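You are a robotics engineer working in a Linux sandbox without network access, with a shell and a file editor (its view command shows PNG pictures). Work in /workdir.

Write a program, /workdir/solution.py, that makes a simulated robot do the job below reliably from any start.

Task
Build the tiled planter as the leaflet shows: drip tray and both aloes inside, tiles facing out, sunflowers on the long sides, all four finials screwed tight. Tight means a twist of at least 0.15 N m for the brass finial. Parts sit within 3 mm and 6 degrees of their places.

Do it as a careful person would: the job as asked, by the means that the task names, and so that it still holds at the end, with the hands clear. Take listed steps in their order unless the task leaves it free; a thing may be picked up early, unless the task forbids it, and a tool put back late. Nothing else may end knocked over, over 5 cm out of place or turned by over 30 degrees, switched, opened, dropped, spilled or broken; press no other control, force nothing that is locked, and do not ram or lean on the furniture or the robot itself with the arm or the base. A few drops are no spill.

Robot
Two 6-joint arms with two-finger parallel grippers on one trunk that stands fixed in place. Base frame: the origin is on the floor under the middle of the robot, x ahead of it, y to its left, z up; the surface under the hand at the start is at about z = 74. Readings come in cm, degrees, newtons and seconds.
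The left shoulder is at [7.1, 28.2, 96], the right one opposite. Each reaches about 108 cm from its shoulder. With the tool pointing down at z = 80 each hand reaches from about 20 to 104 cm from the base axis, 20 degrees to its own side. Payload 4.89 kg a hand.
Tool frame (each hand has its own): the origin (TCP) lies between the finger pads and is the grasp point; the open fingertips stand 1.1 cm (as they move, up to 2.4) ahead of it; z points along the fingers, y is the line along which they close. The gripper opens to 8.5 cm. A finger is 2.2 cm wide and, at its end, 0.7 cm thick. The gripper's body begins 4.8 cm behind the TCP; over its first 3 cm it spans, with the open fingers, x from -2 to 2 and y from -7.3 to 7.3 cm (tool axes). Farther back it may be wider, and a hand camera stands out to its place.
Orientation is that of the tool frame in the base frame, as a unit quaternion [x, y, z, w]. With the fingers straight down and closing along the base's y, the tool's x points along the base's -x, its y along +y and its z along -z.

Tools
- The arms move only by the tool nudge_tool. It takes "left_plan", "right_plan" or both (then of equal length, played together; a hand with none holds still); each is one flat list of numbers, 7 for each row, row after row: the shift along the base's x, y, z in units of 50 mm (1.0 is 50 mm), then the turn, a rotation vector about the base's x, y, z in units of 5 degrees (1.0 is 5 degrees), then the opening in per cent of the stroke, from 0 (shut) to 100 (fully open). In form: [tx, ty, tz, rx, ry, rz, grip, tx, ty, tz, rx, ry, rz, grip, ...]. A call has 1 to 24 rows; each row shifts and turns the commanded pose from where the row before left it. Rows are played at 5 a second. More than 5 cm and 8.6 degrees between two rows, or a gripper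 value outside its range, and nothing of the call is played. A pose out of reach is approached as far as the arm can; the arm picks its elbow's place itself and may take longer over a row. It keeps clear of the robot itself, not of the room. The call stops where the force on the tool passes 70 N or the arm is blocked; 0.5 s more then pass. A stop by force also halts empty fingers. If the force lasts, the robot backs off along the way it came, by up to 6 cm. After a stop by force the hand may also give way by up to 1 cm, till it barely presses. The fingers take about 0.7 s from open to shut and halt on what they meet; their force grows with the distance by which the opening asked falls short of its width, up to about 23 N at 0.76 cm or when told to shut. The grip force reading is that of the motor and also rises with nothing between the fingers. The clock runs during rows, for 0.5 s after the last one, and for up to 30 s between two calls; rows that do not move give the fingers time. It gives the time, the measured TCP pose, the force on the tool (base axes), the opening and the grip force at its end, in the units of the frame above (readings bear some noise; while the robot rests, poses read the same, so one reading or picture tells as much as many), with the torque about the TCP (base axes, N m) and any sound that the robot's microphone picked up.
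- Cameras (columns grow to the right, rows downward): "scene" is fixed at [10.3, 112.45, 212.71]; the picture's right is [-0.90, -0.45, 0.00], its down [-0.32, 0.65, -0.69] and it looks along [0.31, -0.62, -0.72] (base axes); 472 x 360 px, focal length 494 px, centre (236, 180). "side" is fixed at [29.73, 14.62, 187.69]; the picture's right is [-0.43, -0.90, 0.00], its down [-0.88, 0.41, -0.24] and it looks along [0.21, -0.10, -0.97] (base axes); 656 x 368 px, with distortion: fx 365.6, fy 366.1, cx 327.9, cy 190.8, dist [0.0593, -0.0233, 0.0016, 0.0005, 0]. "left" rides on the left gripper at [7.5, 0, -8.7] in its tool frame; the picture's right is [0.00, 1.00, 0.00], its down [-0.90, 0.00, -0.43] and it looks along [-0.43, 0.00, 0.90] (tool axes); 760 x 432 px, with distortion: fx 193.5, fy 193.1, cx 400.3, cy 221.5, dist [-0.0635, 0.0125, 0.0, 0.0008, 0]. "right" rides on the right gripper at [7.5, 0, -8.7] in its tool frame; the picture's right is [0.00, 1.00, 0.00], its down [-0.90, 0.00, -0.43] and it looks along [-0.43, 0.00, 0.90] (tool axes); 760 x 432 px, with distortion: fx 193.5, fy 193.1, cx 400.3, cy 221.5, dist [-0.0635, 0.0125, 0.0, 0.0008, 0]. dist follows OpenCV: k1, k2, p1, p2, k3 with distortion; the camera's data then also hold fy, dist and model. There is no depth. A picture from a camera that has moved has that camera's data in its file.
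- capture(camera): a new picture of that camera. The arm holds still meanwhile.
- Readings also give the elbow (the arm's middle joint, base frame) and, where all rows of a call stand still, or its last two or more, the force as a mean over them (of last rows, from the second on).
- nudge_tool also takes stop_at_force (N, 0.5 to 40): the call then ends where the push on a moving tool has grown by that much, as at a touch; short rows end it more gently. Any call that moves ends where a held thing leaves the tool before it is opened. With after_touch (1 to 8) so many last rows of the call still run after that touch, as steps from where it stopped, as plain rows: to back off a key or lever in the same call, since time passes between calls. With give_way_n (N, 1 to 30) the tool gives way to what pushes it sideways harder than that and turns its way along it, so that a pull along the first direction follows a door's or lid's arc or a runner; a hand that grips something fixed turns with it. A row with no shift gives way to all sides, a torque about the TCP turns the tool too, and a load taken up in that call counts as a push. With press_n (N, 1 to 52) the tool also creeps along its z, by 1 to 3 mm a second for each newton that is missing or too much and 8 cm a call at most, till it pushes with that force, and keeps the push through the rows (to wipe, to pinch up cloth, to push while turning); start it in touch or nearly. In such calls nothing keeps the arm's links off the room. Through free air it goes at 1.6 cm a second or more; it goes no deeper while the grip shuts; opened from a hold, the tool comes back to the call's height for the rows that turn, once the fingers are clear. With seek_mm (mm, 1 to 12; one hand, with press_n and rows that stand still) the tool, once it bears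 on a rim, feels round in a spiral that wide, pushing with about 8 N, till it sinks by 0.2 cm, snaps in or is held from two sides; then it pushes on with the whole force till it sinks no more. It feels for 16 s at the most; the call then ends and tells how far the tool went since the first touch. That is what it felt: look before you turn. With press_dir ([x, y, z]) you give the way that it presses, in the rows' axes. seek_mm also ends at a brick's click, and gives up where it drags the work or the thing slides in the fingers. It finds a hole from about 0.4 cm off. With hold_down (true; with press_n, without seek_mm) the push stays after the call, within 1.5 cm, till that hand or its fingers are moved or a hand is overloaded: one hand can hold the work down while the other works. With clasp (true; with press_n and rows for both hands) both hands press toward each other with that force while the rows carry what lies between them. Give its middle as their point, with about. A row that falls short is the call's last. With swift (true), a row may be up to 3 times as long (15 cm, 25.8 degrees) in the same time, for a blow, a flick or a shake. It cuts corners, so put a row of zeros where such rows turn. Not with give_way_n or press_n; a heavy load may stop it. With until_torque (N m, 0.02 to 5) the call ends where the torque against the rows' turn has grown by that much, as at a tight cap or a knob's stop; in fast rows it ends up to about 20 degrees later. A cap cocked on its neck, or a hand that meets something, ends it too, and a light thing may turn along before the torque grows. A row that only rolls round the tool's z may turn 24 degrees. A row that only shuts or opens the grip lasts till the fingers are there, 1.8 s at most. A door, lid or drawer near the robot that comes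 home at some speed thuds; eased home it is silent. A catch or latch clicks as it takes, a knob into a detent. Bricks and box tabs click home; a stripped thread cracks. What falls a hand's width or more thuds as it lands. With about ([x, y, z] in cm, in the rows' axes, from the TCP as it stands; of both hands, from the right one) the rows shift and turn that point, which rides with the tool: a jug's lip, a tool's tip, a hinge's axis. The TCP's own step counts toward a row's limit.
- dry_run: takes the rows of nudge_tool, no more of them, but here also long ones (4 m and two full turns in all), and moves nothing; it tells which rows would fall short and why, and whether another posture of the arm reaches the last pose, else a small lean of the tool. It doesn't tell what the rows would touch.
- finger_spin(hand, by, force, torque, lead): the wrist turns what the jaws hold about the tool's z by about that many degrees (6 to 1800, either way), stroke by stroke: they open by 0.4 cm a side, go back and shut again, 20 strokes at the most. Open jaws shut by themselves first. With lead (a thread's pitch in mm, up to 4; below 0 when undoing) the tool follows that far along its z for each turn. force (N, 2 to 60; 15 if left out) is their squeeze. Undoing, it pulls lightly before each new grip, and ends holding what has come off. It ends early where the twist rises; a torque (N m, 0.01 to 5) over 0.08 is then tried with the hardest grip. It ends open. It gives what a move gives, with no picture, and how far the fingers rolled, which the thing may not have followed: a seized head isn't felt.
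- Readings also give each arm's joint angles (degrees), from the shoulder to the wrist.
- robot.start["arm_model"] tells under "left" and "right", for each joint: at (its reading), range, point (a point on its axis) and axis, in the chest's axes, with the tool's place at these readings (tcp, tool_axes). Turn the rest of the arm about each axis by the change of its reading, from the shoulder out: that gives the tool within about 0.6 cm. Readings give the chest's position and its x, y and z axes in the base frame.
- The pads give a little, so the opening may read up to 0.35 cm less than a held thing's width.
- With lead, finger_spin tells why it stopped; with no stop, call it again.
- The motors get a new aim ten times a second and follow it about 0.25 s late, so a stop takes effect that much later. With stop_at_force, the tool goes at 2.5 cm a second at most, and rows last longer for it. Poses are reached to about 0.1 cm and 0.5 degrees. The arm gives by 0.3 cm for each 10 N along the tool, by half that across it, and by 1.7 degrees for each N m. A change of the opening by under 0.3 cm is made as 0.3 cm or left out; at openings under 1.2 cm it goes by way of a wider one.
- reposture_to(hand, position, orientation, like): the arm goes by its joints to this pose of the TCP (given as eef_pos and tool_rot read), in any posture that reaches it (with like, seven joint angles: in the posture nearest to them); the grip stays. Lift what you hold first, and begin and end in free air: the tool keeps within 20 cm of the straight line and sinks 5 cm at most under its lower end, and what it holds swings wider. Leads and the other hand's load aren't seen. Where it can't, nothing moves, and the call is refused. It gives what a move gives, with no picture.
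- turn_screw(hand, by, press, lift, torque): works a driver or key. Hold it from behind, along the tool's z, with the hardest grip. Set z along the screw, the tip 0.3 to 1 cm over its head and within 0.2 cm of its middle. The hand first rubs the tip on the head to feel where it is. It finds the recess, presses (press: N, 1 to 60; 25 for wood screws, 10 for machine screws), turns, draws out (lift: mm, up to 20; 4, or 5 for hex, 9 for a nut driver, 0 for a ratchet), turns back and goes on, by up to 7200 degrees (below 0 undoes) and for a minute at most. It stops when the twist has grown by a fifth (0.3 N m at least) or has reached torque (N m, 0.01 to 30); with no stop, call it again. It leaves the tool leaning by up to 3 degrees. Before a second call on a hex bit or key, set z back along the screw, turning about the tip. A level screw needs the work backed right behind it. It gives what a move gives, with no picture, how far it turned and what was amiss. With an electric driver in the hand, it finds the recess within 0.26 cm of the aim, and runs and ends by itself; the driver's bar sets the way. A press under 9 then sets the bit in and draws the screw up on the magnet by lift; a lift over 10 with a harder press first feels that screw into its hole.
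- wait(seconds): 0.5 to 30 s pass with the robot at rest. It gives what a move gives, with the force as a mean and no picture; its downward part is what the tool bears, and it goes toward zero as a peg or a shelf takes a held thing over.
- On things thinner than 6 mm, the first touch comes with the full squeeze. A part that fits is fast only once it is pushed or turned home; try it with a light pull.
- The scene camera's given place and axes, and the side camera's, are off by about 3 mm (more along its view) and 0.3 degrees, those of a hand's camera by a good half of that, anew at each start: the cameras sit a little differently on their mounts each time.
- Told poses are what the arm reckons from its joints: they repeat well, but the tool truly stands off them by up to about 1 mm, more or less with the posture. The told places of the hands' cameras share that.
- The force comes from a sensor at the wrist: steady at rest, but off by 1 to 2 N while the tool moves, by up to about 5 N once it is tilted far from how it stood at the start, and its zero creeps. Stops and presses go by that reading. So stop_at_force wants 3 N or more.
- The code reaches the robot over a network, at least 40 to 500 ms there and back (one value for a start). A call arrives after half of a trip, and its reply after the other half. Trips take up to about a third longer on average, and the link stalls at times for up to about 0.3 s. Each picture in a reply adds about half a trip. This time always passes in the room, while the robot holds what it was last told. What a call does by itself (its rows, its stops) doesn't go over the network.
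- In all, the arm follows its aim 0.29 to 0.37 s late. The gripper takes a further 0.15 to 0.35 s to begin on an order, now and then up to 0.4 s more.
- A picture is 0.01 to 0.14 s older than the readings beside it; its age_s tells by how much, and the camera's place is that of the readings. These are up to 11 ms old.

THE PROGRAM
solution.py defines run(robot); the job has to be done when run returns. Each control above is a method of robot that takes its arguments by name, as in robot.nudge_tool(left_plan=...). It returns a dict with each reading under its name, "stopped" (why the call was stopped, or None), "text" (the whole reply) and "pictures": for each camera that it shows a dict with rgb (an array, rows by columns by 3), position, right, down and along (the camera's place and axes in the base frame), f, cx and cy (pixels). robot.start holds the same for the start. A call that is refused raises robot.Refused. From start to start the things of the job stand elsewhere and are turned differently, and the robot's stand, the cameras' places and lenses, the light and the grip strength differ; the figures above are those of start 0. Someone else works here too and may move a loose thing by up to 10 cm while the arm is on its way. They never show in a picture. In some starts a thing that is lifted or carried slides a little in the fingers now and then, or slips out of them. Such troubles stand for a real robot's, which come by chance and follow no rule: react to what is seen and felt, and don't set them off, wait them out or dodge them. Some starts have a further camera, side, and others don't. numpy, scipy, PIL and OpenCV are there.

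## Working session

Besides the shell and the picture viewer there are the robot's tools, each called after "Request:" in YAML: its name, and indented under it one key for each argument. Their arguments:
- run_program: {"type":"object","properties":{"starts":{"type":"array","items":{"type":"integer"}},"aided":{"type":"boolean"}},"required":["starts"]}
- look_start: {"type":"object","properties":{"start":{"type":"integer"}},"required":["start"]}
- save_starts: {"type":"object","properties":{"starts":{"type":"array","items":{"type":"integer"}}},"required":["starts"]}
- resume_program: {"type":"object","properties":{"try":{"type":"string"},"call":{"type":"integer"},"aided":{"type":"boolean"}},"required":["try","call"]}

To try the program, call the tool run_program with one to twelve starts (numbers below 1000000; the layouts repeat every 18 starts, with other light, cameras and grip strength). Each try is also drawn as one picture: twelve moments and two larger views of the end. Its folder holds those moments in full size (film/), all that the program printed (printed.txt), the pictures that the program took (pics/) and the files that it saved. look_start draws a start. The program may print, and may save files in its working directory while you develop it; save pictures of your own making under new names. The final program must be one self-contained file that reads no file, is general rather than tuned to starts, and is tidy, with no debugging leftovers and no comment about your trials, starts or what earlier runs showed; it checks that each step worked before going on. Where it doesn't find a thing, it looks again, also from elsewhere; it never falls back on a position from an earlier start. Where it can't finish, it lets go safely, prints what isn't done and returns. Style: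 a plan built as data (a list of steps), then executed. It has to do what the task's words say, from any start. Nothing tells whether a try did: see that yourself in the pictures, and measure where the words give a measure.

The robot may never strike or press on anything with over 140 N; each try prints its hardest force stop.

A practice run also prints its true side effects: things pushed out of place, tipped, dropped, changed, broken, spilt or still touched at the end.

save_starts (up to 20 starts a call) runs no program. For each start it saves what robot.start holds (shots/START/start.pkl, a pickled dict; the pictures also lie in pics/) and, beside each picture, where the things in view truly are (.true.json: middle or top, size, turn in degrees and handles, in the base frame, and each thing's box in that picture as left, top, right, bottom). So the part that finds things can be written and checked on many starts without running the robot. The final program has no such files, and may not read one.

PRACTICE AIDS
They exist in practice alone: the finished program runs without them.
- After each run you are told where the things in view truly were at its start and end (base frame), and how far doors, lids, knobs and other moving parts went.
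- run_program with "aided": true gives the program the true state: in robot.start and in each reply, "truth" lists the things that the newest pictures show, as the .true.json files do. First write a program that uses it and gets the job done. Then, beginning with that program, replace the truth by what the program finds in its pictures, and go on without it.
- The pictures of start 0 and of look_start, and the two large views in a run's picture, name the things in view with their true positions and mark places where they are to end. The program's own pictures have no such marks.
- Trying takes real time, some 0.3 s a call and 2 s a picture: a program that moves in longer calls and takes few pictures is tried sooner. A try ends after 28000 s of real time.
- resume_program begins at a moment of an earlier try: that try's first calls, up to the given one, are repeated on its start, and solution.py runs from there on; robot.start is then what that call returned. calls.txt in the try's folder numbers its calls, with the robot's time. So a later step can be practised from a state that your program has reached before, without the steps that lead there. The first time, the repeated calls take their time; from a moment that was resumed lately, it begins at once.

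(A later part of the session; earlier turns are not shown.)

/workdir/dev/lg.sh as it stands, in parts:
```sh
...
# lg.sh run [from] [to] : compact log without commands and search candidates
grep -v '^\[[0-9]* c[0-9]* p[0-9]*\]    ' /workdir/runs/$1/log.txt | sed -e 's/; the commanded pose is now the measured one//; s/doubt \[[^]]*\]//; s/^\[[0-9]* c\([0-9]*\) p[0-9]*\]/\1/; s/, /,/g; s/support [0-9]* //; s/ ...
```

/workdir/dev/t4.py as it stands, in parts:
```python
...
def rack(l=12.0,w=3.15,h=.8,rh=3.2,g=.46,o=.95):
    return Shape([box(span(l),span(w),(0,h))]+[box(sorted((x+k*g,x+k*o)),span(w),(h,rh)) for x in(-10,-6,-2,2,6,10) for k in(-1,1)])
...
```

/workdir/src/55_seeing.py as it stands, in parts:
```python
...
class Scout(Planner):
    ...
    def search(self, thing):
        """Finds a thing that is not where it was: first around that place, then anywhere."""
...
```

Request:
run_program:
  starts: [43,44,45,46,47,48,49,50,51,52,53,54]
  aided: true

```text
start 43: the program ran to its end; ended at 1705 s after 964 calls; force stops 0; side effects: none; picture: runs/017_start43/film.png
truly, at the start (base frame, cm): planter base middle [66.0, -10.4, 80.1], turned 178.0 degrees; grooved post middle [57.8, 16.4, 78.1], turned -21.0 degrees; grooved post middle [58.2, 1.5, 78.1], turned -155.0 degrees; grooved post middle [86.4, -1.4, 78.1], turned 92.0 degrees; grooved post middle [63.5, 42.7, 78.1], turned -14.0 degrees; grooved post middle [81.0, 32.3, 78.1], turned -18.0 degrees; grooved post middle [74.7, 33.3, 78.1], turned 134.0 degrees; sunflower tile middle [65.7, 22.9, 78.6], turned -89.0 degrees; sunflower tile middle [73.7, 23.1, 78.6], turned -89.0 degrees; sunflower tile middle [77.7, 23.2, 78.6], turned -89.0 degrees; sunflower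 tile middle [85.7, 23.4, 78.6], turned -89.0 degrees; daisy tile middle [69.7, 23.0, 78.6], turned -89.0 degrees; daisy tile middle [81.7, 23.3, 78.6], turned -89.0 degrees; zinc drip tray middle [66.7, -27.9, 75.7], turned 84.0 degrees; potted aloe middle [57.0, -22.1, 80.4], turned -93.0 degrees; potted aloe middle [58.8, -42.2, 80.4], turned -100.0 degrees
truly, at the end (base frame, cm): planter base middle [64.5, -8.8, 80.1], turned 178.0 degrees; grooved post middle [73.5, -13.6, 79.9], turned -2.0 degrees; grooved post middle [73.8, -4.4, 79.9], turned -176.0 degrees; grooved post middle [55.1, -13.2, 79.9], turned 179.0 degrees; grooved post middle [55.5, -4.0, 79.9], turned -2.0 degrees; grooved post middle [64.6, -4.2, 79.9], turned -2.0 degrees; grooved post middle [64.3, -13.3, 79.9], turned 88.0 degrees; sunflower tile middle [65.6, 22.8, 78.6], turned 91.0 degrees; sunflower tile middle [73.6, 23.0, 78.6], turned -90.0 degrees; sunflower tile middle [77.6, 23.1, 78.6], turned -89.0 degrees; sunflower tile middle [85.5, 23.3, 78.6], turned -89.0 degrees; daisy tile middle [69.6, 22.9, 78.6], turned -89.0 degrees; daisy tile middle [81.6, 23.2, 78.6], turned -89.0 degrees; zinc drip tray middle [64.5, -8.9, 77.5], turned 178.0 degrees; potted aloe middle [69.1, -9.0, 82.6], turned -35.0 degrees; potted aloe middle [59.9, -8.8, 82.6], turned 34.0 degrees
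fit sunflower tile 1 of 4: the left hand met something
fit sunflower tile 1 of 4: the left hand met something
fit sunflower tile 1 of 4: the left hand met something
fit sunflower tile 1 of 4: the left hand met something
fit sunflower tile 1 of 4: the left hand met something
fit sunflower tile 1 of 4: the left hand met something
fit sunflower tile 1 of 4: the left hand met something
fit sunflower tile 1 of 4: the left hand met something
fit sunflower tile 1 of 4: the sunflower tile slipped out of the fingers
fit sunflower tile 1 of 4: the right hand met something
Not done: 'fit sunflower tile 1 of 4' and the 13 steps after it.

start 44: the program ran to its end; ended at 1446 s after 756 calls; force stops 0; side effects: none; picture: runs/017_start44/film.png
truly, at the start (base frame, cm): planter base middle [64.7, -13.8, 80.1], turned -161.0 degrees; grooved post middle [48.4, 3.3, 78.1], turned -121.0 degrees; grooved post middle [77.1, 34.4, 78.1], turned 153.0 degrees; grooved post middle [55.8, 21.4, 78.1], turned 99.0 degrees; grooved post middle [70.8, 22.5, 78.1], turned -131.0 degrees; grooved post middle [51.9, 34.3, 78.1], turned -160.0 degrees; grooved post middle [67.4, 30.3, 78.1], turned 10.0 degrees; sunflower tile middle [62.5, 14.3, 78.6], turned -91.0 degrees; sunflower tile middle [70.5, 14.2, 78.6], turned -91.0 degrees; sunflower tile middle [74.5, 14.1, 78.6], turned -91.0 degrees; sunflower tile middle [82.5, 14.0, 78.6], turned -91.0 degrees; daisy tile middle [66.5, 14.2, 78.6], turned -91.0 degrees; daisy tile middle [78.5, 14.1, 78.6], turned -91.0 degrees; zinc drip tray middle [60.6, -37.0, 75.7], turned -90.0 degrees; potted aloe middle [52.8, -51.5, 80.4], turned -31.0 degrees; potted aloe middle [52.3, -40.3, 80.4], turned 92.0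 degrees
truly, at the end (base frame, cm): planter base middle [66.1, -12.4, 80.1], turned -142.0 degrees; grooved post middle [61.7, -21.8, 79.9], turned -146.0 degrees; grooved post middle [76.2, -10.4, 79.9], turned 128.0 degrees; grooved post middle [69.0, -16.1, 79.9], turned 41.0 degrees; grooved post middle [56.1, -14.4, 79.9], turned -142.0 degrees; grooved post middle [70.6, -3.1, 79.9], turned 128.0 degrees; grooved post middle [63.3, -8.8, 79.9], turned -52.0 degrees; sunflower tile middle [62.4, 14.2, 78.6], turned 89.0 degrees; sunflower tile middle [70.5, 14.3, 78.6], turned 89.0 degrees; sunflower tile middle [74.5, 14.2, 78.6], turned 89.0 degrees; sunflower tile middle [82.4, 13.9, 78.6], turned -91.0 degrees; daisy tile middle [66.5, 14.2, 78.6], turned -91.0 degrees; daisy tile middle [78.5, 14.0, 78.6], turned -91.0 degrees; zinc drip tray middle [66.2, -12.2, 77.5], turned -142.0 degrees; potted aloe middle [69.8, -9.5, 82.6], turned -51.0 degrees; potted aloe middle [62.5, -15.2, 82.6], turned 114.0 degrees
fit post 6 of 6: the post slipped out of the fingers
fit sunflower tile 1 of 4: the right hand met something
fit sunflower tile 1 of 4: the right hand met something
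fit sunflower tile 1 of 4: the sunflower tile slipped out of the fingers
fit sunflower tile 1 of 4: the left hand met something
fit sunflower tile 1 of 4: the left hand met something
fit sunflower tile 1 of 4: the right hand met something
fit sunflower tile 1 of 4: the right hand met something
fit sunflower tile 1 of 4: the left hand met something
fit sunflower tile 1 of 4: the right hand met something
fit sunflower tile 1 of 4: the left hand met something
Not done: 'fit sunflower tile 1 of 4' and the 13 steps after it.

start 45: the program ran to its end; ended at 1562 s after 706 calls; force stops 0; side effects: none; picture: runs/017_start45/film.png
truly, at the start (base frame, cm): planter base middle [67.7, -3.5, 80.1], turned -88.0 degrees; grooved post middle [65.7, 31.9, 78.1], turned -124.0 degrees; grooved post middle [87.0, 22.3, 78.1], turned -175.0 degrees; grooved post middle [79.0, 8.2, 78.1], turned -53.0 degrees; grooved post middle [56.1, 1.3, 78.1], turned -22.0 degrees; grooved post middle [72.0, 32.1, 78.1], turned -178.0 degrees; grooved post middle [47.5, 13.7, 78.1], turned -19.0 degrees; sunflower tile middle [57.4, 16.1, 78.6], turned -68.0 degrees; sunflower tile middle [64.8, 19.2, 78.6], turned -68.0 degrees; sunflower tile middle [68.5, 20.7, 78.6], turned -68.0 degrees; sunflower tile middle [75.9, 23.7, 78.6], turned -68.0 degrees; daisy tile middle [61.1, 17.7, 78.6], turned -68.0 degrees; daisy tile middle [72.2, 22.2, 78.6], turned -68.0 degrees; zinc drip tray middle [68.1, -21.8, 75.7], turned 6.0 degrees; potted aloe middle [48.8, 5.3, 80.4], turned 150.0 degrees; potted aloe middle [55.5, -34.0, 80.4], turned -151.0 degrees
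truly, at the end (base frame, cm): planter base middle [67.7, -3.5, 80.1], turned -88.0 degrees; grooved post middle [62.9, 5.6, 79.9], turned -88.0 degrees; grooved post middle [72.2, -3.3, 79.9], turned 180.0 degrees; grooved post middle [63.4, -12.8, 79.9], turned 2.0 degrees; grooved post middle [72.7, -12.5, 79.9], turned -83.0 degrees; grooved post middle [72.0, 5.9, 79.9], turned -178.0 degrees; grooved post middle [63.1, -3.6, 79.9], turned 2.0 degrees; sunflower tile middle [57.4, 16.2, 78.6], turned 112.0 degrees; sunflower tile middle [64.8, 19.3, 78.6], turned 112.0 degrees; sunflower tile middle [68.4, 20.8, 78.6], turned 112.0 degrees; sunflower tile middle [75.8, 23.8, 78.6], turned 112.0 degrees; daisy tile middle [61.1, 17.7, 78.6], turned -68.0 degrees; daisy tile middle [72.2, 22.2, 78.6], turned -68.0 degrees; zinc drip tray middle [67.7, -3.4, 77.5], turned -88.0 degrees; potted aloe middle [67.9, -8.0, 82.6], turned -148.0 degrees; potted aloe middle [67.4, 1.1, 82.6], turned 0.0 degrees
fit sunflower tile 1 of 4: the left hand met something
fit sunflower tile 1 of 4: the right hand met something
fit sunflower tile 1 of 4: the left hand met something
fit sunflower tile 1 of 4: the right hand met something
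fit sunflower tile 1 of 4: the left hand met something
fit sunflower tile 1 of 4: the right hand met something
fit sunflower tile 1 of 4: the sunflower tile slipped out of the fingers
fit sunflower tile 1 of 4: the left hand met something
fit sunflower tile 1 of 4: the left hand met something
fit sunflower tile 1 of 4: the sunflower tile slipped out of the fingers
Not done: 'fit sunflower tile 1 of 4' and the 13 steps after it.

start 46: the program ran to its end; ended at 413 s after 173 calls; force stops 0; side effects: none; picture: runs/017_start46/film.png
truly, at the start (base frame, cm): planter base middle [76.2, 3.5, 80.1], turned 11.0 degrees; grooved post middle [62.8, 42.5, 78.1], turned -125.0 degrees; grooved post middle [75.7, 41.5, 78.1], turned -140.0 degrees; grooved post middle [80.1, 30.4, 78.1], turned 3.0 degrees; grooved post middle [87.3, 38.4, 78.1], turned 85.0 degrees; grooved post middle [87.0, 29.5, 78.1], turned 86.0 degrees; grooved post middle [86.4, 45.4, 78.1], turned 86.0 degrees; sunflower tile middle [65.2, 22.9, 78.6], turned -95.0 degrees; sunflower tile middle [73.2, 22.1, 78.6], turned -95.0 degrees; sunflower tile middle [77.2, 21.7, 78.6], turned -95.0 degrees; sunflower tile middle [85.1, 21.0, 78.6], turned -95.0 degrees; daisy tile middle [69.2, 22.5, 78.6], turned -95.0 degrees; daisy tile middle [81.2, 21.3, 78.6], turned -95.0 degrees; zinc drip tray middle [73.1, -22.2, 75.7], turned -86.0 degrees; potted aloe middle [55.8, 7.8, 80.4], turned -17.0 degrees; potted aloe middle [60.7, -21.0, 80.4], turned 81.0 degrees
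truly, at the end (base frame, cm): planter base middle [76.4, 11.1, 80.1], turned -71.0 degrees; grooved post middle [62.8, 42.5, 78.1], turned -125.0 degrees; grooved post middle [75.7, 41.5, 78.1], turned -140.0 degrees; grooved post middle [79.9, 32.8, 78.1], turned 12.0 degrees; grooved post middle [87.3, 38.4, 78.1], turned 85.0 degrees; grooved post middle [87.1, 34.5, 78.1], turned 96.0 degrees; grooved post middle [86.4, 45.4, 78.1], turned 86.0 degrees; sunflower tile middle [61.0, 22.1, 74.3], turned -80.0 degrees; sunflower tile middle [75.3, 27.0, 78.6], turned -77.0 degrees; sunflower tile middle [79.2, 28.0, 78.6], turned -76.0 degrees; sunflower tile middle [87.1, 29.4, 78.6], turned -78.0 degrees; daisy tile middle [71.4, 26.1, 78.6], turned -77.0 degrees; daisy tile middle [83.1, 28.6, 78.6], turned -78.0 degrees; zinc drip tray middle [73.9, -21.9, 75.7], turned -146.0 degrees; potted aloe middle [55.8, 7.8, 80.4], turned -17.0 degrees; potted aloe middle [60.7, -21.0, 80.4], turned 81.0 degrees
stand the base within reach: the right arm was stopped: it fell short of its aim
stand the base within reach: there is no way to bring the daisy tile to its place
fit tray 1 of 1: the base is not where it was
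fit tray 1 of 1: the rack is not where it was
fit tray 1 of 1: the rack is not where it was
fit tray 1 of 1: the rack is not where it was
fit tray 1 of 1: the rack is not where it was
fit tray 1 of 1: the rack is not where it was
fit tray 1 of 1: the rack is not where it was
fit tray 1 of 1: the rack is not where it was
fit tray 1 of 1: the rack is not where it was
fit tray 1 of 1: the rack is not where it was
Not done: 'fit tray 1 of 1' and the 22 steps after it.

start 47: the program ran to its end; ended at 1533 s after 942 calls; force stops 0; side effects: none; picture: runs/017_start47/film.png
truly, at the start (base frame, cm): planter base middle [80.4, -5.0, 80.1], turned 95.0 degrees; grooved post middle [57.7, 31.1, 78.1], turned -65.0 degrees; grooved post middle [88.4, 24.6, 78.1], turned -60.0 degrees; grooved post middle [77.5, 40.4, 78.1], turned 10.0 degrees; grooved post middle [81.0, 26.0, 78.1], turned -129.0 degrees; grooved post middle [57.6, 7.4, 78.1], turned 85.0 degrees; grooved post middle [78.4, 35.6, 78.1], turned -171.0 degrees; sunflower tile middle [56.2, 17.3, 78.6], turned -88.0 degrees; sunflower tile middle [64.2, 17.6, 78.6], turned -88.0 degrees; sunflower tile middle [68.2, 17.8, 78.6], turned -88.0 degrees; sunflower tile middle [76.2, 18.1, 78.6], turned -88.0 degrees; daisy tile middle [60.2, 17.4, 78.6], turned -88.0 degrees; daisy tile middle [72.2, 17.9, 78.6], turned -88.0 degrees; zinc drip tray middle [67.1, -29.7, 75.7], turned -87.0 degrees; potted aloe middle [64.2, -46.4, 80.4], turned -38.0 degrees; potted aloe middle [55.1, -23.8, 80.4], turned 141.0 degrees
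truly, at the end (base frame, cm): planter base middle [74.2, -2.1, 80.1], turned 64.0 degrees; grooved post middle [70.1, -0.1, 79.9], turned -116.0 degrees; grooved post middle [78.3, -4.1, 79.9], turned -118.0 degrees; grooved post middle [74.1, 8.1, 79.9], turned -26.0 degrees; grooved post middle [66.1, -8.4, 79.9], turned -116.0 degrees; grooved post middle [74.4, -12.4, 79.9], turned 68.0 degrees; grooved post middle [82.4, 4.2, 79.9], turned -115.0 degrees; sunflower tile middle [56.1, 17.2, 78.6], turned 92.0 degrees; sunflower tile middle [64.1, 17.6, 78.6], turned 93.0 degrees; sunflower tile middle [68.1, 17.7, 78.6], turned 92.0 degrees; sunflower tile middle [76.1, 18.0, 78.6], turned -88.0 degrees; daisy tile middle [60.2, 17.4, 78.6], turned -88.0 degrees; daisy tile middle [72.2, 17.9, 78.6], turned -88.0 degrees; zinc drip tray middle [74.2, -2.2, 77.5], turned -116.0 degrees; potted aloe middle [76.0, 2.0, 82.6], turned 86.0 degrees; potted aloe middle [72.1, -6.3, 82.6], turned 85.0 degrees
fit sunflower tile 1 of 4: the right hand met something
fit sunflower tile 1 of 4: the left hand met something
fit sunflower tile 1 of 4: the right hand met something
fit sunflower tile 1 of 4: the right hand met something
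fit sunflower tile 1 of 4: the left hand met something
fit sunflower tile 1 of 4: the right hand met something
fit sunflower tile 1 of 4: the right hand met something
fit sunflower tile 1 of 4: the left hand met something
fit sunflower tile 1 of 4: the right hand met something
fit sunflower tile 1 of 4: the right hand met something
Not done: 'fit sunflower tile 1 of 4' and the 13 steps after it.

start 48: the program ran to its end; ended at 1767 s after 1078 calls; force stops 0; side effects: none; picture: runs/017_start48/film.png
truly, at the start (base frame, cm): planter base middle [76.6, 3.0, 80.1], turned -93.0 degrees; grooved post middle [73.9, 32.3, 78.1], turned 87.0 degrees; grooved post middle [65.6, 40.7, 78.1], turned 83.0 degrees; grooved post middle [63.9, 47.2, 78.1], turned -16.0 degrees; grooved post middle [57.5, 31.4, 78.1], turned 110.0 degrees; grooved post middle [62.6, 8.3, 78.1], turned 180.0 degrees; grooved post middle [60.5, 24.8, 78.1], turned 155.0 degrees; sunflower tile middle [67.0, 24.3, 78.6], turned -92.0 degrees; sunflower tile middle [75.0, 24.0, 78.6], turned -92.0 degrees; sunflower tile middle [79.0, 23.9, 78.6], turned -92.0 degrees; sunflower tile middle [87.0, 23.6, 78.6], turned -92.0 degrees; daisy tile middle [71.0, 24.1, 78.6], turned -92.0 degrees; daisy tile middle [83.0, 23.7, 78.6], turned -92.0 degrees; zinc drip tray middle [72.6, -22.6, 75.7], turned -113.0 degrees; potted aloe middle [59.9, -19.3, 80.4], turned -48.0 degrees; potted aloe middle [61.4, -28.5, 80.4], turned -25.0 degrees
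truly, at the end (base frame, cm): planter base middle [77.6, 5.9, 80.1], turned -99.0 degrees; grooved post middle [82.1, 5.2, 79.9], turned 80.0 degrees; grooved post middle [83.6, 14.3, 79.9], turned 80.0 degrees; grooved post middle [74.5, 15.7, 79.9], turned -9.0 degrees; grooved post middle [73.0, 6.7, 79.9], turned 80.0 degrees; grooved post middle [80.6, -3.8, 79.9], turned 171.0 degrees; grooved post middle [71.7, -2.4, 79.9], turned 171.0 degrees; sunflower tile middle [67.0, 24.3, 78.6], turned -92.0 degrees; sunflower tile middle [75.0, 24.0, 78.6], turned -92.0 degrees; sunflower tile middle [79.0, 23.9, 78.6], turned 88.0 degrees; sunflower tile middle [87.0, 23.6, 78.6], turned -92.0 degrees; daisy tile middle [71.0, 24.1, 78.6], turned -92.0 degrees; daisy tile middle [83.0, 23.7, 78.6], turned -92.0 degrees; zinc drip tray middle [77.7, 6.0, 77.5], turned 80.0 degrees; potted aloe middle [76.7, 1.7, 82.6], turned -133.0 degrees; potted aloe middle [78.5, 10.4, 82.6], turned 116.0 degrees
fit post 5 of 6: the post does not sit right
fit post 5 of 6: the post does not sit right
fit sunflower tile 1 of 4: the left hand met something
fit sunflower tile 1 of 4: the left hand met something
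fit sunflower tile 1 of 4: the left hand met something
fit sunflower tile 1 of 4: the left hand met something
fit sunflower tile 1 of 4: the left hand met something
fit sunflower tile 1 of 4: the left hand met something
fit sunflower tile 1 of 4: the left hand met something
fit sunflower tile 1 of 4: the left hand met something
fit sunflower tile 1 of 4: the left hand met something
fit sunflower tile 1 of 4: the left hand met something
Not done: 'fit sunflower tile 1 of 4' and the 13 steps after it.

start 49: the program ran to its end; ended at 1986 s after 1148 calls; force stops 0; side effects: none; picture: runs/017_start49/film.png
truly, at the start (base frame, cm): planter base middle [75.3, -9.3, 80.1], turned -82.0 degrees; grooved post middle [51.3, 26.6, 78.1], turned -125.0 degrees; grooved post middle [81.1, 25.4, 78.1], turned -12.0 degrees; grooved post middle [77.8, 6.2, 78.1], turned 23.0 degrees; grooved post middle [64.2, 21.9, 78.1], turned 21.0 degrees; grooved post middle [56.1, 34.4, 78.1], turned 138.0 degrees; grooved post middle [50.3, 11.5, 78.1], turned 71.0 degrees; sunflower tile middle [55.5, 13.5, 78.6], turned -90.0 degrees; sunflower tile middle [63.5, 13.5, 78.6], turned -90.0 degrees; sunflower tile middle [67.5, 13.5, 78.6], turned -90.0 degrees; sunflower tile middle [75.5, 13.5, 78.6], turned -90.0 degrees; daisy tile middle [59.5, 13.5, 78.6], turned -90.0 degrees; daisy tile middle [71.5, 13.5, 78.6], turned -90.0 degrees; zinc drip tray middle [60.3, -38.5, 75.7], turned -102.0 degrees; potted aloe middle [48.8, -19.5, 80.4], turned 145.0 degrees; potted aloe middle [62.2, -16.4, 80.4], turned 173.0 degrees
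truly, at the end (base frame, cm): planter base middle [66.3, -5.0, 80.1], turned -43.0 degrees; grooved post middle [63.1, -8.3, 79.9], turned -133.0 degrees; grooved post middle [62.7, 4.6, 79.9], turned -43.0 degrees; grooved post middle [69.8, -14.6, 79.9], turned 47.0 degrees; grooved post middle [69.4, -1.7, 79.9], turned -46.0 degrees; grooved post middle [56.4, -2.0, 79.9], turned 47.0 degrees; grooved post middle [76.1, -7.9, 79.9], turned 50.0 degrees; sunflower tile middle [55.5, 13.4, 78.6], turned 90.0 degrees; sunflower tile middle [63.9, 13.6, 78.0], turned 90.0 degrees; sunflower tile middle [67.5, 13.5, 78.6], turned 91.0 degrees; sunflower tile middle [75.5, 13.7, 78.6], turned 90.0 degrees; daisy tile middle [59.5, 13.6, 78.6], turned -90.0 degrees; daisy tile middle [71.5, 13.7, 78.6], turned -90.0 degrees; zinc drip tray middle [66.2, -5.1, 77.5], turned -43.0 degrees; potted aloe middle [62.8, -1.9, 82.6], turned -154.0 degrees; potted aloe middle [69.6, -8.3, 82.6], turned 6.0 degrees
fit sunflower tile 1 of 4: the left hand met something
fit sunflower tile 1 of 4: the sunflower tile does not go in
fit sunflower tile 1 of 4: the right hand met something
fit sunflower tile 1 of 4: the left hand met something
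fit sunflower tile 1 of 4: the right hand met something
fit sunflower tile 1 of 4: the left hand met something
fit sunflower tile 1 of 4: the right hand met something
fit sunflower tile 1 of 4: the left hand met something
fit sunflower tile 1 of 4: the right hand met something
fit sunflower tile 1 of 4: the right hand met something
Not done: 'fit sunflower tile 1 of 4' and the 13 steps after it.

start 50: the program ran to its end; ended at 1970 s after 913 calls; force stops 0; side effects: none; picture: runs/017_start50/film.png
truly, at the start (base frame, cm): planter base middle [78.0, -12.4, 80.1], turned -104.0 degrees; grooved post middle [59.7, -1.2, 78.1], turned -159.0 degrees; grooved post middle [60.6, 26.8, 78.1], turned -168.0 degrees; grooved post middle [88.8, 4.8, 78.1], turned 145.0 degrees; grooved post middle [65.3, 18.7, 78.1], turned 36.0 degrees; grooved post middle [65.3, 34.6, 78.1], turned -35.0 degrees; grooved post middle [89.0, 14.9, 78.1], turned 2.0 degrees; sunflower tile middle [60.3, 6.4, 78.6], turned -91.0 degrees; sunflower tile middle [68.3, 6.2, 78.6], turned -91.0 degrees; sunflower tile middle [72.3, 6.2, 78.6], turned -91.0 degrees; sunflower tile middle [80.3, 6.0, 78.6], turned -91.0 degrees; daisy tile middle [64.3, 6.3, 78.6], turned -91.0 degrees; daisy tile middle [76.3, 6.1, 78.6], turned -91.0 degrees; zinc drip tray middle [65.0, -43.0, 75.7], turned -91.0 degrees; potted aloe middle [59.1, -17.4, 80.4], turned 63.0 degrees; potted aloe middle [56.2, -33.0, 80.4], turned -85.0 degrees
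truly, at the end (base frame, cm): planter base middle [67.4, -12.6, 80.1], turned -135.0 degrees; grooved post middle [64.2, -22.4, 79.9], turned 135.0 degrees; grooved post middle [70.7, -15.9, 79.9], turned 135.0 degrees; grooved post middle [77.2, -9.4, 79.9], turned -135.0 degrees; grooved post middle [57.7, -15.8, 79.9], turned 45.0 degrees; grooved post middle [64.2, -9.3, 79.9], turned -45.0 degrees; grooved post middle [70.7, -2.9, 79.9], turned -45.0 degrees; sunflower tile middle [60.3, 6.3, 78.6], turned 89.0 degrees; sunflower tile middle [68.3, 6.2, 78.6], turned 89.0 degrees; sunflower tile middle [72.3, 6.2, 78.6], turned 89.0 degrees; sunflower tile middle [80.2, 5.9, 78.6], turned 89.0 degrees; daisy tile middle [64.3, 6.3, 78.6], turned -91.0 degrees; daisy tile middle [76.3, 6.1, 78.6], turned -91.0 degrees; zinc drip tray middle [67.4, -12.7, 77.5], turned -135.0 degrees; potted aloe middle [70.6, -9.4, 82.6], turned 64.0 degrees; potted aloe middle [64.2, -15.9, 82.6], turned -70.0 degrees
fit sunflower tile 1 of 4: the right hand met something
fit sunflower tile 1 of 4: the right hand met something
fit sunflower tile 1 of 4: the right hand met something
fit sunflower tile 1 of 4: the right hand met something
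fit sunflower tile 1 of 4: the right hand met something
fit sunflower tile 1 of 4: the right hand met something
fit sunflower tile 1 of 4: the left hand met something
fit sunflower tile 1 of 4: the left hand met something
fit sunflower tile 1 of 4: the left hand met something
fit sunflower tile 1 of 4: the right hand met something
Not done: 'fit sunflower tile 1 of 4' and the 13 steps after it.

start 51: the program ran to its end; ended at 1385 s after 800 calls; force stops 0; side effects: none; picture: runs/017_start51/film.png
truly, at the start (base frame, cm): planter base middle [65.8, -6.0, 80.1], turned -2.0 degrees; grooved post middle [63.3, 5.2, 78.1], turned 170.0 degrees; grooved post middle [57.5, 39.7, 78.1], turned -74.0 degrees; grooved post middle [73.2, 7.7, 78.1], turned -71.0 degrees; grooved post middle [45.8, 0.1, 78.1], turned -16.0 degrees; grooved post middle [60.4, 32.6, 78.1], turned 0.0 degrees; grooved post middle [55.4, 30.6, 78.1], turned -58.0 degrees; sunflower tile middle [50.2, 22.7, 78.6], turned -100.0 degrees; sunflower tile middle [58.0, 21.2, 78.6], turned -100.0 degrees; sunflower tile middle [62.0, 20.5, 78.6], turned -100.0 degrees; sunflower tile middle [69.9, 19.1, 78.6], turned -100.0 degrees; daisy tile middle [54.1, 22.0, 78.6], turned -100.0 degrees; daisy tile middle [65.9, 19.8, 78.6], turned -100.0 degrees; zinc drip tray middle [60.1, -29.0, 75.7], turned -86.0 degrees; potted aloe middle [43.0, -12.6, 80.4], turned -71.0 degrees; potted aloe middle [46.1, -36.2, 80.4], turned 39.0 degrees
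truly, at the end (base frame, cm): planter base middle [65.8, -6.0, 80.1], turned -2.0 degrees; grooved post middle [74.8, -10.9, 79.9], turned 178.0 degrees; grooved post middle [56.4, -10.2, 79.9], turned -92.0 degrees; grooved post middle [75.2, -1.8, 79.9], turned -93.0 degrees; grooved post middle [66.0, -1.4, 79.9], turned -1.0 degrees; grooved post middle [56.8, -1.0, 79.9], turned -2.0 degrees; grooved post middle [65.6, -10.6, 79.9], turned -93.0 degrees; sunflower tile middle [50.1, 22.6, 78.6], turned -101.0 degrees; sunflower tile middle [58.0, 21.4, 78.6], turned -100.0 degrees; sunflower tile middle [61.9, 20.5, 78.6], turned -101.0 degrees; sunflower tile middle [69.9, 19.1, 78.6], turned -100.0 degrees; daisy tile middle [54.1, 22.0, 78.6], turned -100.0 degrees; daisy tile middle [65.9, 19.8, 78.6], turned -100.0 degrees; zinc drip tray middle [65.9, -6.1, 77.5], turned -2.0 degrees; potted aloe middle [70.5, -5.9, 82.6], turned -147.0 degrees; potted aloe middle [61.4, -5.8, 82.6], turned 171.0 degrees
fit sunflower tile 1 of 4: the left hand met something
fit sunflower tile 1 of 4: the left hand met something
fit sunflower tile 1 of 4: the left hand met something
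fit sunflower tile 1 of 4: the left hand met something
fit sunflower tile 1 of 4: the right hand met something
fit sunflower tile 1 of 4: the left hand met something
fit sunflower tile 1 of 4: the right hand met something
fit sunflower tile 1 of 4: the right hand met something
fit sunflower tile 1 of 4: the right hand met something
fit sunflower tile 1 of 4: the left hand met something
Not done: 'fit sunflower tile 1 of 4' and the 13 steps after it.

start 52: the program ran to its end; ended at 1714 s after 872 calls; force stops 0; side effects: none; picture: runs/017_start52/film.png
truly, at the start (base frame, cm): planter base middle [65.8, 3.5, 80.1], turned 58.0 degrees; grooved post middle [65.1, 45.3, 78.1], turned 167.0 degrees; grooved post middle [83.7, 37.3, 78.1], turned 124.0 degrees; grooved post middle [76.4, 44.9, 78.1], turned -35.0 degrees; grooved post middle [50.2, 38.5, 78.1], turned -24.0 degrees; grooved post middle [75.4, 39.4, 78.1], turned -105.0 degrees; grooved post middle [44.0, 13.9, 78.1], turned 99.0 degrees; sunflower tile middle [50.7, 27.9, 78.6], turned -99.0 degrees; sunflower tile middle [58.6, 26.7, 78.6], turned -99.0 degrees; sunflower tile middle [62.6, 26.1, 78.6], turned -99.0 degrees; sunflower tile middle [70.5, 24.9, 78.6], turned -99.0 degrees; daisy tile middle [54.7, 27.3, 78.6], turned -99.0 degrees; daisy tile middle [66.6, 25.5, 78.6], turned -99.0 degrees; zinc drip tray middle [55.7, -23.0, 75.7], turned -87.0 degrees; potted aloe middle [53.3, -39.9, 80.4], turned 54.0 degrees; potted aloe middle [45.9, -1.6, 80.4], turned 176.0 degrees
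truly, at the end (base frame, cm): planter base middle [65.7, 3.0, 80.1], turned 55.0 degrees; grooved post middle [61.9, 5.7, 79.9], turned 146.0 degrees; grooved post middle [69.5, 0.5, 79.9], turned 55.0 degrees; grooved post middle [67.1, 13.2, 79.9], turned -124.0 degrees; grooved post middle [56.7, -2.0, 79.9], turned -34.0 degrees; grooved post middle [74.7, 8.0, 79.9], turned 145.0 degrees; grooved post middle [64.3, -7.1, 79.9], turned 55.0 degrees; sunflower tile middle [50.7, 27.9, 78.6], turned -98.0 degrees; sunflower tile middle [58.6, 26.7, 78.6], turned -99.0 degrees; sunflower tile middle [62.5, 26.0, 78.6], turned 81.0 degrees; sunflower tile middle [70.5, 24.9, 78.6], turned -99.0 degrees; daisy tile middle [54.7, 27.3, 78.6], turned -99.0 degrees; daisy tile middle [66.5, 25.5, 78.6], turned -99.0 degrees; zinc drip tray middle [65.7, 3.0, 77.5], turned -125.0 degrees; potted aloe middle [68.4, 6.8, 82.6], turned 169.0 degrees; potted aloe middle [63.0, -0.7, 82.6], turned 172.0 degrees
fit sunflower tile 1 of 4: the right hand met something
fit sunflower tile 1 of 4: the left hand met something
fit sunflower tile 1 of 4: the left hand met something
fit sunflower tile 1 of 4: the left hand met something
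fit sunflower tile 1 of 4: the right hand met something
fit sunflower tile 1 of 4: the sunflower tile slipped out of the fingers
fit sunflower tile 1 of 4: the right hand met something
fit sunflower tile 1 of 4: the left hand met something
fit sunflower tile 1 of 4: the right hand met something
fit sunflower tile 1 of 4: the left hand met something
Not done: 'fit sunflower tile 1 of 4' and the 13 steps after it.

start 53: the program ran to its end; ended at 1302 s after 721 calls; force stops 0; side effects: none; picture: runs/017_start53/film.png
truly, at the start (base frame, cm): planter base middle [73.3, -6.0, 80.1], turned -6.0 degrees; grooved post middle [70.1, 39.9, 78.1], turned 133.0 degrees; grooved post middle [92.3, 32.0, 78.1], turned 143.0 degrees; grooved post middle [83.8, 7.6, 78.1], turned 125.0 degrees; grooved post middle [65.3, 34.1, 78.1], turned -75.0 degrees; grooved post middle [74.9, 44.9, 78.1], turned 140.0 degrees; grooved post middle [90.6, 21.8, 78.1], turned -1.0 degrees; sunflower tile middle [61.3, 26.8, 78.6], turned -97.0 degrees; sunflower tile middle [69.2, 25.8, 78.6], turned -97.0 degrees; sunflower tile middle [73.2, 25.4, 78.6], turned -97.0 degrees; sunflower tile middle [81.1, 24.4, 78.6], turned -97.0 degrees; daisy tile middle [65.2, 26.3, 78.6], turned -97.0 degrees; daisy tile middle [77.1, 24.9, 78.6], turned -97.0 degrees; zinc drip tray middle [68.7, -27.4, 75.7], turned -88.0 degrees; potted aloe middle [56.5, -20.1, 80.4], turned -52.0 degrees; potted aloe middle [64.2, -42.6, 80.4], turned -97.0 degrees
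truly, at the end (base frame, cm): planter base middle [66.0, -7.3, 80.1], turned 4.0 degrees; grooved post middle [75.4, -11.4, 79.9], turned 94.0 degrees; grooved post middle [57.1, -12.5, 79.9], turned -176.0 degrees; grooved post middle [74.9, -2.2, 79.9], turned -174.0 degrees; grooved post middle [65.7, -2.8, 79.9], turned 1.0 degrees; grooved post middle [66.3, -11.8, 79.9], turned 93.0 degrees; grooved post middle [56.5, -3.3, 79.9], turned 3.0 degrees; sunflower tile middle [61.4, 26.8, 78.6], turned 83.0 degrees; sunflower tile middle [69.3, 25.9, 78.6], turned -97.0 degrees; sunflower tile middle [73.2, 25.4, 78.6], turned -97.0 degrees; sunflower tile middle [81.2, 24.5, 78.6], turned -97.0 degrees; daisy tile middle [65.3, 26.3, 78.6], turned -97.0 degrees; daisy tile middle [77.2, 24.9, 78.6], turned -97.0 degrees; zinc drip tray middle [66.0, -7.3, 77.5], turned 4.0 degrees; potted aloe middle [70.7, -7.0, 82.6], turned 27.0 degrees; potted aloe middle [61.5, -7.6, 82.6], turned 12.0 degrees
fit sunflower tile 1 of 4: the left hand met something
fit sunflower tile 1 of 4: the left hand met something
fit sunflower tile 1 of 4: the left hand met something
fit sunflower tile 1 of 4: the left hand met something
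fit sunflower tile 1 of 4: the left hand met something
fit sunflower tile 1 of 4: the left hand met something
fit sunflower tile 1 of 4: the left hand met something
fit sunflower tile 1 of 4: the left hand met something
fit sunflower tile 1 of 4: the right hand met something
fit sunflower tile 1 of 4: the left hand met something
Not done: 'fit sunflower tile 1 of 4' and the 13 steps after it.

start 54: the program ran to its end; ended at 1649 s after 767 calls; force stops 0; side effects: none; picture: runs/017_start54/film.png
truly, at the start (base frame, cm): planter base middle [68.5, -3.0, 80.1], turned -90.0 degrees; grooved post middle [69.4, 32.1, 78.1], turned 118.0 degrees; grooved post middle [57.1, 29.1, 78.1], turned 50.0 degrees; grooved post middle [82.3, 28.1, 78.1], turned -57.0 degrees; grooved post middle [56.0, 37.3, 78.1], turned -89.0 degrees; grooved post middle [48.8, 29.6, 78.1], turned 71.0 degrees; grooved post middle [72.6, 27.1, 78.1], turned 154.0 degrees; sunflower tile middle [55.0, 16.9, 78.6], turned -84.0 degrees; sunflower tile middle [63.0, 17.7, 78.6], turned -84.0 degrees; sunflower tile middle [67.0, 18.1, 78.6], turned -84.0 degrees; sunflower tile middle [74.9, 19.0, 78.6], turned -84.0 degrees; daisy tile middle [59.0, 17.3, 78.6], turned -84.0 degrees; daisy tile middle [70.9, 18.6, 78.6], turned -84.0 degrees; zinc drip tray middle [62.7, -29.3, 75.7], turned -88.0 degrees; potted aloe middle [51.7, -31.4, 80.4], turned -41.0 degrees; potted aloe middle [53.4, -13.0, 80.4], turned 91.0 degrees
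truly, at the end (base frame, cm): planter base middle [68.6, -3.0, 80.1], turned -90.0 degrees; grooved post middle [63.9, -3.0, 79.9], turned 90.0 degrees; grooved post middle [64.1, -12.1, 79.9], turned 90.0 degrees; grooved post middle [73.2, -2.9, 79.9], turned -90.0 degrees; grooved post middle [63.9, 6.2, 79.9], turned -90.0 degrees; grooved post middle [73.1, 6.3, 79.9], turned 88.0 degrees; grooved post middle [73.2, -12.1, 79.9], turned 180.0 degrees; sunflower tile middle [55.1, 17.0, 78.6], turned 96.0 degrees; sunflower tile middle [63.1, 17.8, 78.6], turned 96.0 degrees; sunflower tile middle [67.0, 18.2, 78.6], turned 96.0 degrees; sunflower tile middle [75.0, 19.1, 78.6], turned 96.0 degrees; daisy tile middle [59.0, 17.3, 78.6], turned -84.0 degrees; daisy tile middle [71.0, 18.6, 78.6], turned -84.0 degrees; zinc drip tray middle [68.5, -2.9, 77.5], turned -90.0 degrees; potted aloe middle [68.6, 1.7, 82.6], turned 108.0 degrees; potted aloe middle [68.5, -7.5, 82.6], turned 122.0 degrees
fit sunflower tile 1 of 4: the left hand met something
fit sunflower tile 1 of 4: the right hand met something
fit sunflower tile 1 of 4: the left hand met something
fit sunflower tile 1 of 4: the left hand met something
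fit sunflower tile 1 of 4: the right hand met something
fit sunflower tile 1 of 4: the left hand met something
fit sunflower tile 1 of 4: the left hand met something
fit sunflower tile 1 of 4: the left hand met something
fit sunflower tile 1 of 4: the right hand met something
fit sunflower tile 1 of 4: the left hand met something
Not done: 'fit sunflower tile 1 of 4' and the 13 steps after it.
```

```bash
cd /workdir/dev
awk '/== 13 /{f=1} f' ../runs/017_start54/log.txt | head -34 | sed -e 's/^\[[0-9]* c\([0-9]*\) p[0-9]*\]/\1/; s/, /,/g; s/support [0-9]* //; s/left nudge//; s/; the commanded.*one//' | cut -c1-210
```

```text
238 == 13 fit sunflower tile 1 of 4 t598.2 cpu 60 mem 166
238 take sunflower tile [67.1,18.19,74.8][0.0,0.0,-84.0] left lean 12 cost 13.3 to [73.15,-7.52,76.32][0.0,0.0,90.1]
239      [] t602.7 [67.35,18.26,85.61][8.4,-167.7,0.8] o8.53 F[-1.1,0.5,0.3] M[-0.1,-0.19,0.01]   
240   refit sunflower tile [67.1,18.19,74.8][0.0,0.0,-84.1] moved [-0.0,0.01,0.0][0.0,0.0,-0.0] score 0.85 [] TRUTH d[0.1,0.09,0.0] yaw -0 tilt 0/0
241      ['stop_'] t604.9 [67.34,18.24,85.61][8.4,-167.7,0.8] o8.53 F[-1.3,0.5,0.4] M[-0.11,-0.23,0.02]   
242      ['stop_'] t606.4 [67.44,18.2,85.62][8.4,-167.7,0.8] o8.53 F[-1.5,0.6,0.4] M[-0.12,-0.22,0.04]   
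243      ['stop_'] t607.9 [67.46,18.19,85.74][9.1,-167.7,0.8] o8.53 F[-1.3,0.4,0.6] M[-0.09,-0.16,0.01]   
244      ['stop_'] t611.0 [67.39,18.22,82.57][9.1,-167.7,0.8] o8.53 F[-1.7,0.6,0.5] M[-0.1,-0.23,0.03]   
245      [] t613.6 [67.39,18.23,82.59][9.1,-167.7,1.0] o7.6 F[-1.8,0.7,1.1] M[-0.12,-0.28,0.01]   
245   grasp opening 7.6 of 7.54 err [0.02,0.01,0.01][0.1,0.1,-0.3] F [-1.8  0.7  1.1]
246      [] t615.4 [67.41,18.23,86.48][9.1,-167.7,0.8] o7.6 F[-1.5,0.6,0.0] M[-0.12,-0.22,-0.01]   TRUTH d[0.12,0.0,-0.01] yaw 0 tilt 0/0
247      [] t621.3 [71.99,-2.98,98.93][-168.2,-50.1,-17.8] o7.6 F[-1.1,0.5,-1.7] M[-0.08,-0.14,-0.04]   TRUTH d[-0.07,-0.11,0.04] yaw 0 tilt 0/0
248      [] t623.7 [72.97,-7.55,96.14][-178.8,-0.0,-18.7] o7.6 F[-0.7,1.4,-1.0] M[-0.21,-0.08,-0.02]   TRUTH d[-0.05,-0.03,0.05] yaw 0 tilt 0/0
249   hold sunflower tile [0.05,-0.01,0.04][0.1,0.5,0.2] foot [ 0.11 -0.03  0.05] score 0.32 TRUTH d[0.03,-0.01,0.02] yaw -0 tilt 1/1
249   hold sunflower tile [0.13,-0.03,0.17][0.3,-0.4,0.3] foot [ 0.08 -0.06  0.16] score 0.65 TRUTH d[0.09,0.01,-0.09] yaw -0 tilt 1/1
249   base [68.63,-2.93,74.0][0.0,0.0,89.9] moved [0.02,-0.05,0.0][0.0,0.0,-0.2] z 0.00 score 0.62 TRUTH d[0.13,0.07,0.05] yaw -0 tilt 0/0
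249   base [68.62,-2.93,74.0][0.0,0.0,89.8] moved [0.0,0.0,0.0][0.0,0.0,-0.0] z 0.00 score 0.62 TRUTH d[0.12,0.07,0.05] yaw -0 tilt 0/0
249   misfit post [-0.01,-0.03,-0.05][-0.0,0.2,0.2] score [0.68,0.59,0.55,0.39] TRUTH d[0.07,0.1,0.03] yaw -0 tilt 0/0
249   groove -5 [-0.01,-0.03,0.16] tool x along tile y -1
249   base [68.63,-2.94,74.0][0.0,0.0,89.8] moved [-0.0,0.0,0.0][0.0,0.0,-0.0] z -0.00 score 0.63 TRUTH d[0.13,0.06,0.05] yaw -0 tilt 0/0
249   misfit post [0.02,0.0,0.02][-0.1,0.5,-0.6] score [0.57,0.52,0.49,0.32] TRUTH d[0.1,0.05,0.03] yaw -0 tilt 0/0
249   groove 5 [0.02,0.0,-0.6] tool x along tile y -1
250      ['stop_'] t627.4 [73.0,-7.56,93.46][-178.7,-0.0,-18.7] o7.6 F[-1.2,1.0,-0.5] M[-0.13,-0.13,-0.01]   TRUTH d[-0.12,-0.04,0.07] yaw 0 tilt 1/0
251      ['stop_'] t628.9 [72.91,-7.52,93.43][-178.7,-0.0,-18.7] o7.6 F[-0.6,1.4,-0.4] M[-0.19,-0.04,-0.03]   TRUTH d[-0.11,0.0,0.04] yaw 0 tilt 1/0
252      ['stop_'] t630.4 [72.94,-7.53,93.41][178.8,-0.4,19.1] o7.6 F[-0.6,0.4,-0.8] M[-0.07,-0.06,0.0]   TRUTH d[-0.06,-0.05,0.02] yaw -0 tilt 0/0
253      ['stop_'] t633.9 [72.88,-7.52,91.49][178.9,-0.4,18.9] o7.6 F[-1.8,0.8,0.3] M[-0.09,0.01,0.03]   TRUTH d[-0.03,-0.03,-0.0] yaw -0 tilt 0/0
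254      ['stop_'] t637.0 [72.86,-7.41,87.54][178.6,-0.4,18.7] o7.6 F[-2.3,3.1,-0.5] M[-0.18,-0.04,0.0] stopped in row 11 (left hand): the force on the tool changed by as much as was asked  TRUTH d[-0.06,-0.04,
254   insert sunflower tile left 2.34 lateral [-0.04  0.11] F [-2.3  3.1 -0.5] TRUTH d[-0.06,-0.04,0.05] yaw -0 tilt 1/0
255      [] t638.5 [72.91,-7.51,88.34][178.6,-0.4,18.8] o7.6 F[-2.3,0.2,-1.4] M[-0.14,-0.09,0.02]   TRUTH d[-0.0,-0.04,0.05] yaw -0 tilt 1/0
256      ['stop_'] t640.2 [72.92,-7.56,88.26][-178.9,0.2,-18.3] o7.6 F[-1.5,0.0,-0.6] M[-0.07,-0.08,0.02] stopped in row 2 (left hand): the force on the tool changed by as much as was asked  TRUTH d[-0.12,-0.05
256 SETBACK fit sunflower tile 1 of 4: the left hand met something 
257      [] t642.5 [72.96,-7.54,96.17][-178.9,0.2,-18.3] o7.6 F[0.0,0.7,-1.7] M[-0.12,-0.01,-0.03]   TRUTH d[-0.08,-0.03,0.08] yaw -0 tilt 1/0
258      [] t645.8 [66.83,18.18,86.44][-178.0,-9.0,-19.0] o7.6 F[-1.1,1.1,-1.0] M[-0.17,-0.14,-0.02]   TRUTH d[-0.07,0.02,0.05] yaw -0 tilt 1/0
259   hold sunflower tile [0.14,-0.02,0.13][0.2,-0.2,0.2] foot [ 0.12 -0.04  0.13] score 0.68 TRUTH d[0.08,0.06,-0.05] yaw -0 tilt 1/0
```

```bash
cd /workdir/dev; export OMP_NUM_THREADS=1; cat > ti.py <<'E'
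import re,sys,glob,numpy as np,collections
# per tile insertion: probes needed till the tile is past the mouth
cnt=collections.Counter(); rows=[]
for f in sorted(glob.glob(f'/workdir/runs/{sys.argv[1]}*/log.txt')):
    out=[]; cur=None
    for l in open(f):
        if '  hold' in l and 'tile' in l: hold=l
        m=re.search(r'groove (\S+) (.*) tool',l)
        if m:
            if not cur or len(cur['g'])==2: cur={'g':[],'p':'0','n':0,'done':False,'hold':hold}; rows.append(cur); cur['run']=f.split('/')[-2][-2:]; cur['c']=re.search(r' c(\d+)',l).group(1)
            cur['g'].append((int(m.group(1)),eval(m.group(2))))
        if not cur or cur['done']: continue
        m=re.search(r'probe (.*)',l)
        if m: cur['p']=m.group(1); cur['n']+=1
        m=re.search(r'nudge.* t\S+ \[\S+ \S+ (\S+)\]',l)
        if m: z=float(m.group(1))
        if '  insert' in l and 'tile' in l and z<90.5: cur['done']=True; cur['ok']=True
        if 'SETBACK' in l: cur['done']=True; cur['ok']=False
for r in rows:
    cnt[(r['p'] if r.get('ok') else 'FAIL')]+=1
    if r['n'] and len(sys.argv)>2: print(r['run'],r['c'],r['n'],r['p'] if r.get('ok') else 'FAIL',sorted(r['g']),re.search(r'tile (\[.*?\]\[.*?\])',r['hold']).group(1),r['hold'].split('TRUTH')[-1].strip()[-8:])
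print(dict(cnt))
E
python3 ti.py 017 v | sed 's/, /,/g' | cut -c1-150 | tail -32; grep -c SLID ../runs/017*/log.txt | tr '\n' ' '
```

```text
43 541 10 0 0.28 0 [(-5,[0.0,-0.03,0.33]),(5,[-0.02,0.03,-1.28])] [-0.12,-0.02,0.09][0.1,0.4,0.0] tilt 3/0
43 868 1 0 -0.13 0 [(-5,[-0.05,0.08,1.09]),(5,[-0.02,0.07,-0.18])] [0.13,0.0,-0.21][0.1,-1.6,-0.1] tilt 0/2
44 259 3 -0.11 0 0 [(-5,[0.03,0.03,0.72]),(5,[0.01,-0.03,-0.35])] [0.49,-0.01,0.43][0.2,-4.7,0.1] tilt 0/5
44 311 2 0 0.13 0 [(-5,[-0.0,-0.01,-1.25]),(5,[0.02,-0.01,2.41])] [0.53,-0.01,0.51][0.2,-4.6,0.2] tilt 0/4
44 456 1 0 -0.13 0 [(-5,[0.03,-0.08,-2.05]),(5,[0.02,-0.09,2.59])] [0.03,0.03,-0.08][-0.4,0.2,-0.2] tilt 0/1
44 502 3 -0.11 0 0 [(-5,[0.01,-0.03,1.0]),(5,[0.01,-0.0,-1.79])] [0.15,0.04,0.14][-0.5,-0.2,-0.3] tilt 0/0
44 544 3 -0.11 0 0 [(-5,[-0.01,0.1,2.27]),(5,[-0.01,0.06,-1.2])] [0.45,-0.01,0.49][0.2,-4.6,0.2] tilt 0/5
44 676 3 -0.11 0 0 [(-5,[-0.01,-0.06,2.63]),(5,[0.04,-0.04,-0.66])] [0.17,0.05,-0.13][-0.8,-0.2,0.1] tilt 1/1
44 722 2 0 0.13 0 [(-5,[-0.09,-0.06,4.25]),(5,[0.05,-0.05,-0.17])] [0.14,-0.0,0.04][0.0,-0.3,0.1] tilt 0/0
45 403 2 0 0.13 0 [(-5,[-0.04,-0.1,3.45]),(5,[-0.02,0.01,-1.97])] [0.11,0.02,-0.0][-0.2,-0.2,-0.2] tilt 0/0
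45 673 1 0 -0.13 0 [(-5,[-0.06,-0.08,3.79]),(5,[0.01,0.01,-0.47])] [0.1,0.04,-0.13][-0.5,-0.2,-0.4] tilt 0/0
47 885 7 0.11 -0.14 0 [(-5,[0.04,-0.1,-1.8]),(5,[-0.06,0.01,0.68])] [0.16,-0.01,0.14][0.0,0.2,0.2] tilt 0/0
49 365 14 0 0.44 0 [(-5,[-0.0,-0.03,2.4]),(5,[-0.04,0.1,-1.29])] [-0.02,-0.0,0.04][0.0,0.1,0.0] tilt 4/0
49 613 1 0 -0.13 0 [(-5,[-0.07,-0.07,-3.74]),(5,[0.05,0.04,2.01])] [-0.22,-0.0,0.13][-0.1,-0.3,0.1] tilt 0/0
50 706 1 0 -0.13 0 [(-5,[0.03,-0.11,-3.21]),(5,[0.02,-0.07,2.27])] [-0.05,-0.02,-0.04][0.3,-0.1,0.1] tilt 0/0
51 250 2 0 0.13 0 [(-5,[-0.02,-0.02,-0.45]),(5,[-0.0,0.09,0.32])] [0.45,-0.01,0.44][-0.1,-5.0,0.2] tilt 0/5
51 681 1 0 -0.13 0 [(-5,[-0.07,-0.02,0.03]),(5,[-0.04,-0.07,0.64])] [-0.1,-0.03,-0.04][0.5,-0.1,0.1] tilt 0/0
53 601 2 0 0.13 0 [(-5,[-0.02,-0.02,-1.66]),(5,[-0.02,-0.02,1.51])] [0.21,0.0,0.03][-0.0,-0.1,-0.0] tilt 0/0
53 653 1 0 -0.13 0 [(-5,[-0.05,-0.03,-3.99]),(5,[-0.04,-0.07,2.08])] [-0.03,-0.04,0.1][0.7,0.1,0.2] tilt 1/1
54 280 3 -0.11 0 0 [(-5,[-0.03,-0.03,-2.87]),(5,[-0.04,-0.08,1.97])] [-0.01,0.05,-0.01][-0.6,0.0,-0.4] tilt 0/0
54 331 2 0 0.13 0 [(-5,[0.01,0.06,-0.03]),(5,[-0.03,0.07,0.08])] [0.12,-0.04,0.1][0.4,0.1,0.2] tilt 0/1
54 390 2 0 0.13 0 [(-5,[-0.06,-0.04,-2.37]),(5,[0.02,-0.01,1.34])] [0.1,-0.03,0.19][0.3,0.0,0.2] tilt 0/0
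54 438 3 -0.11 0 0 [(-5,[-0.05,-0.05,-3.31]),(5,[-0.03,-0.1,1.45])] [0.1,0.04,-0.13][-0.7,-0.8,-0.2] tilt 0/1
54 658 3 -0.11 0 0 [(-5,[-0.02,-0.03,-3.81]),(5,[-0.03,-0.03,2.05])] [0.1,0.04,-0.04][-0.4,-0.6,-0.4] tilt 0/1
{'0': 78,'0 0.28 0': 1,'0 -0.13 0': 7,'-0.11 0 0': 7,'0 0.13 0': 7,'0.11 -0.14 0': 1,'0 0.44 0': 1}
../runs/017_start43/log.txt:7 ../runs/017_start44/log.txt:4 ../runs/017_start45/log.txt:2 ../runs/017_start46/log.txt:0 ../runs/017_start47/log.txt:0 ../runs/017_start48/log.txt:2 ../runs/017_start49/log.txt:3 ../runs/017_start50/log.txt:0 ../runs/017_start51/log.txt:0 ../runs/017_start52/log.txt:1 ../runs/017_start53/log.txt:1 ../runs/017_start54/log.txt:0 
```

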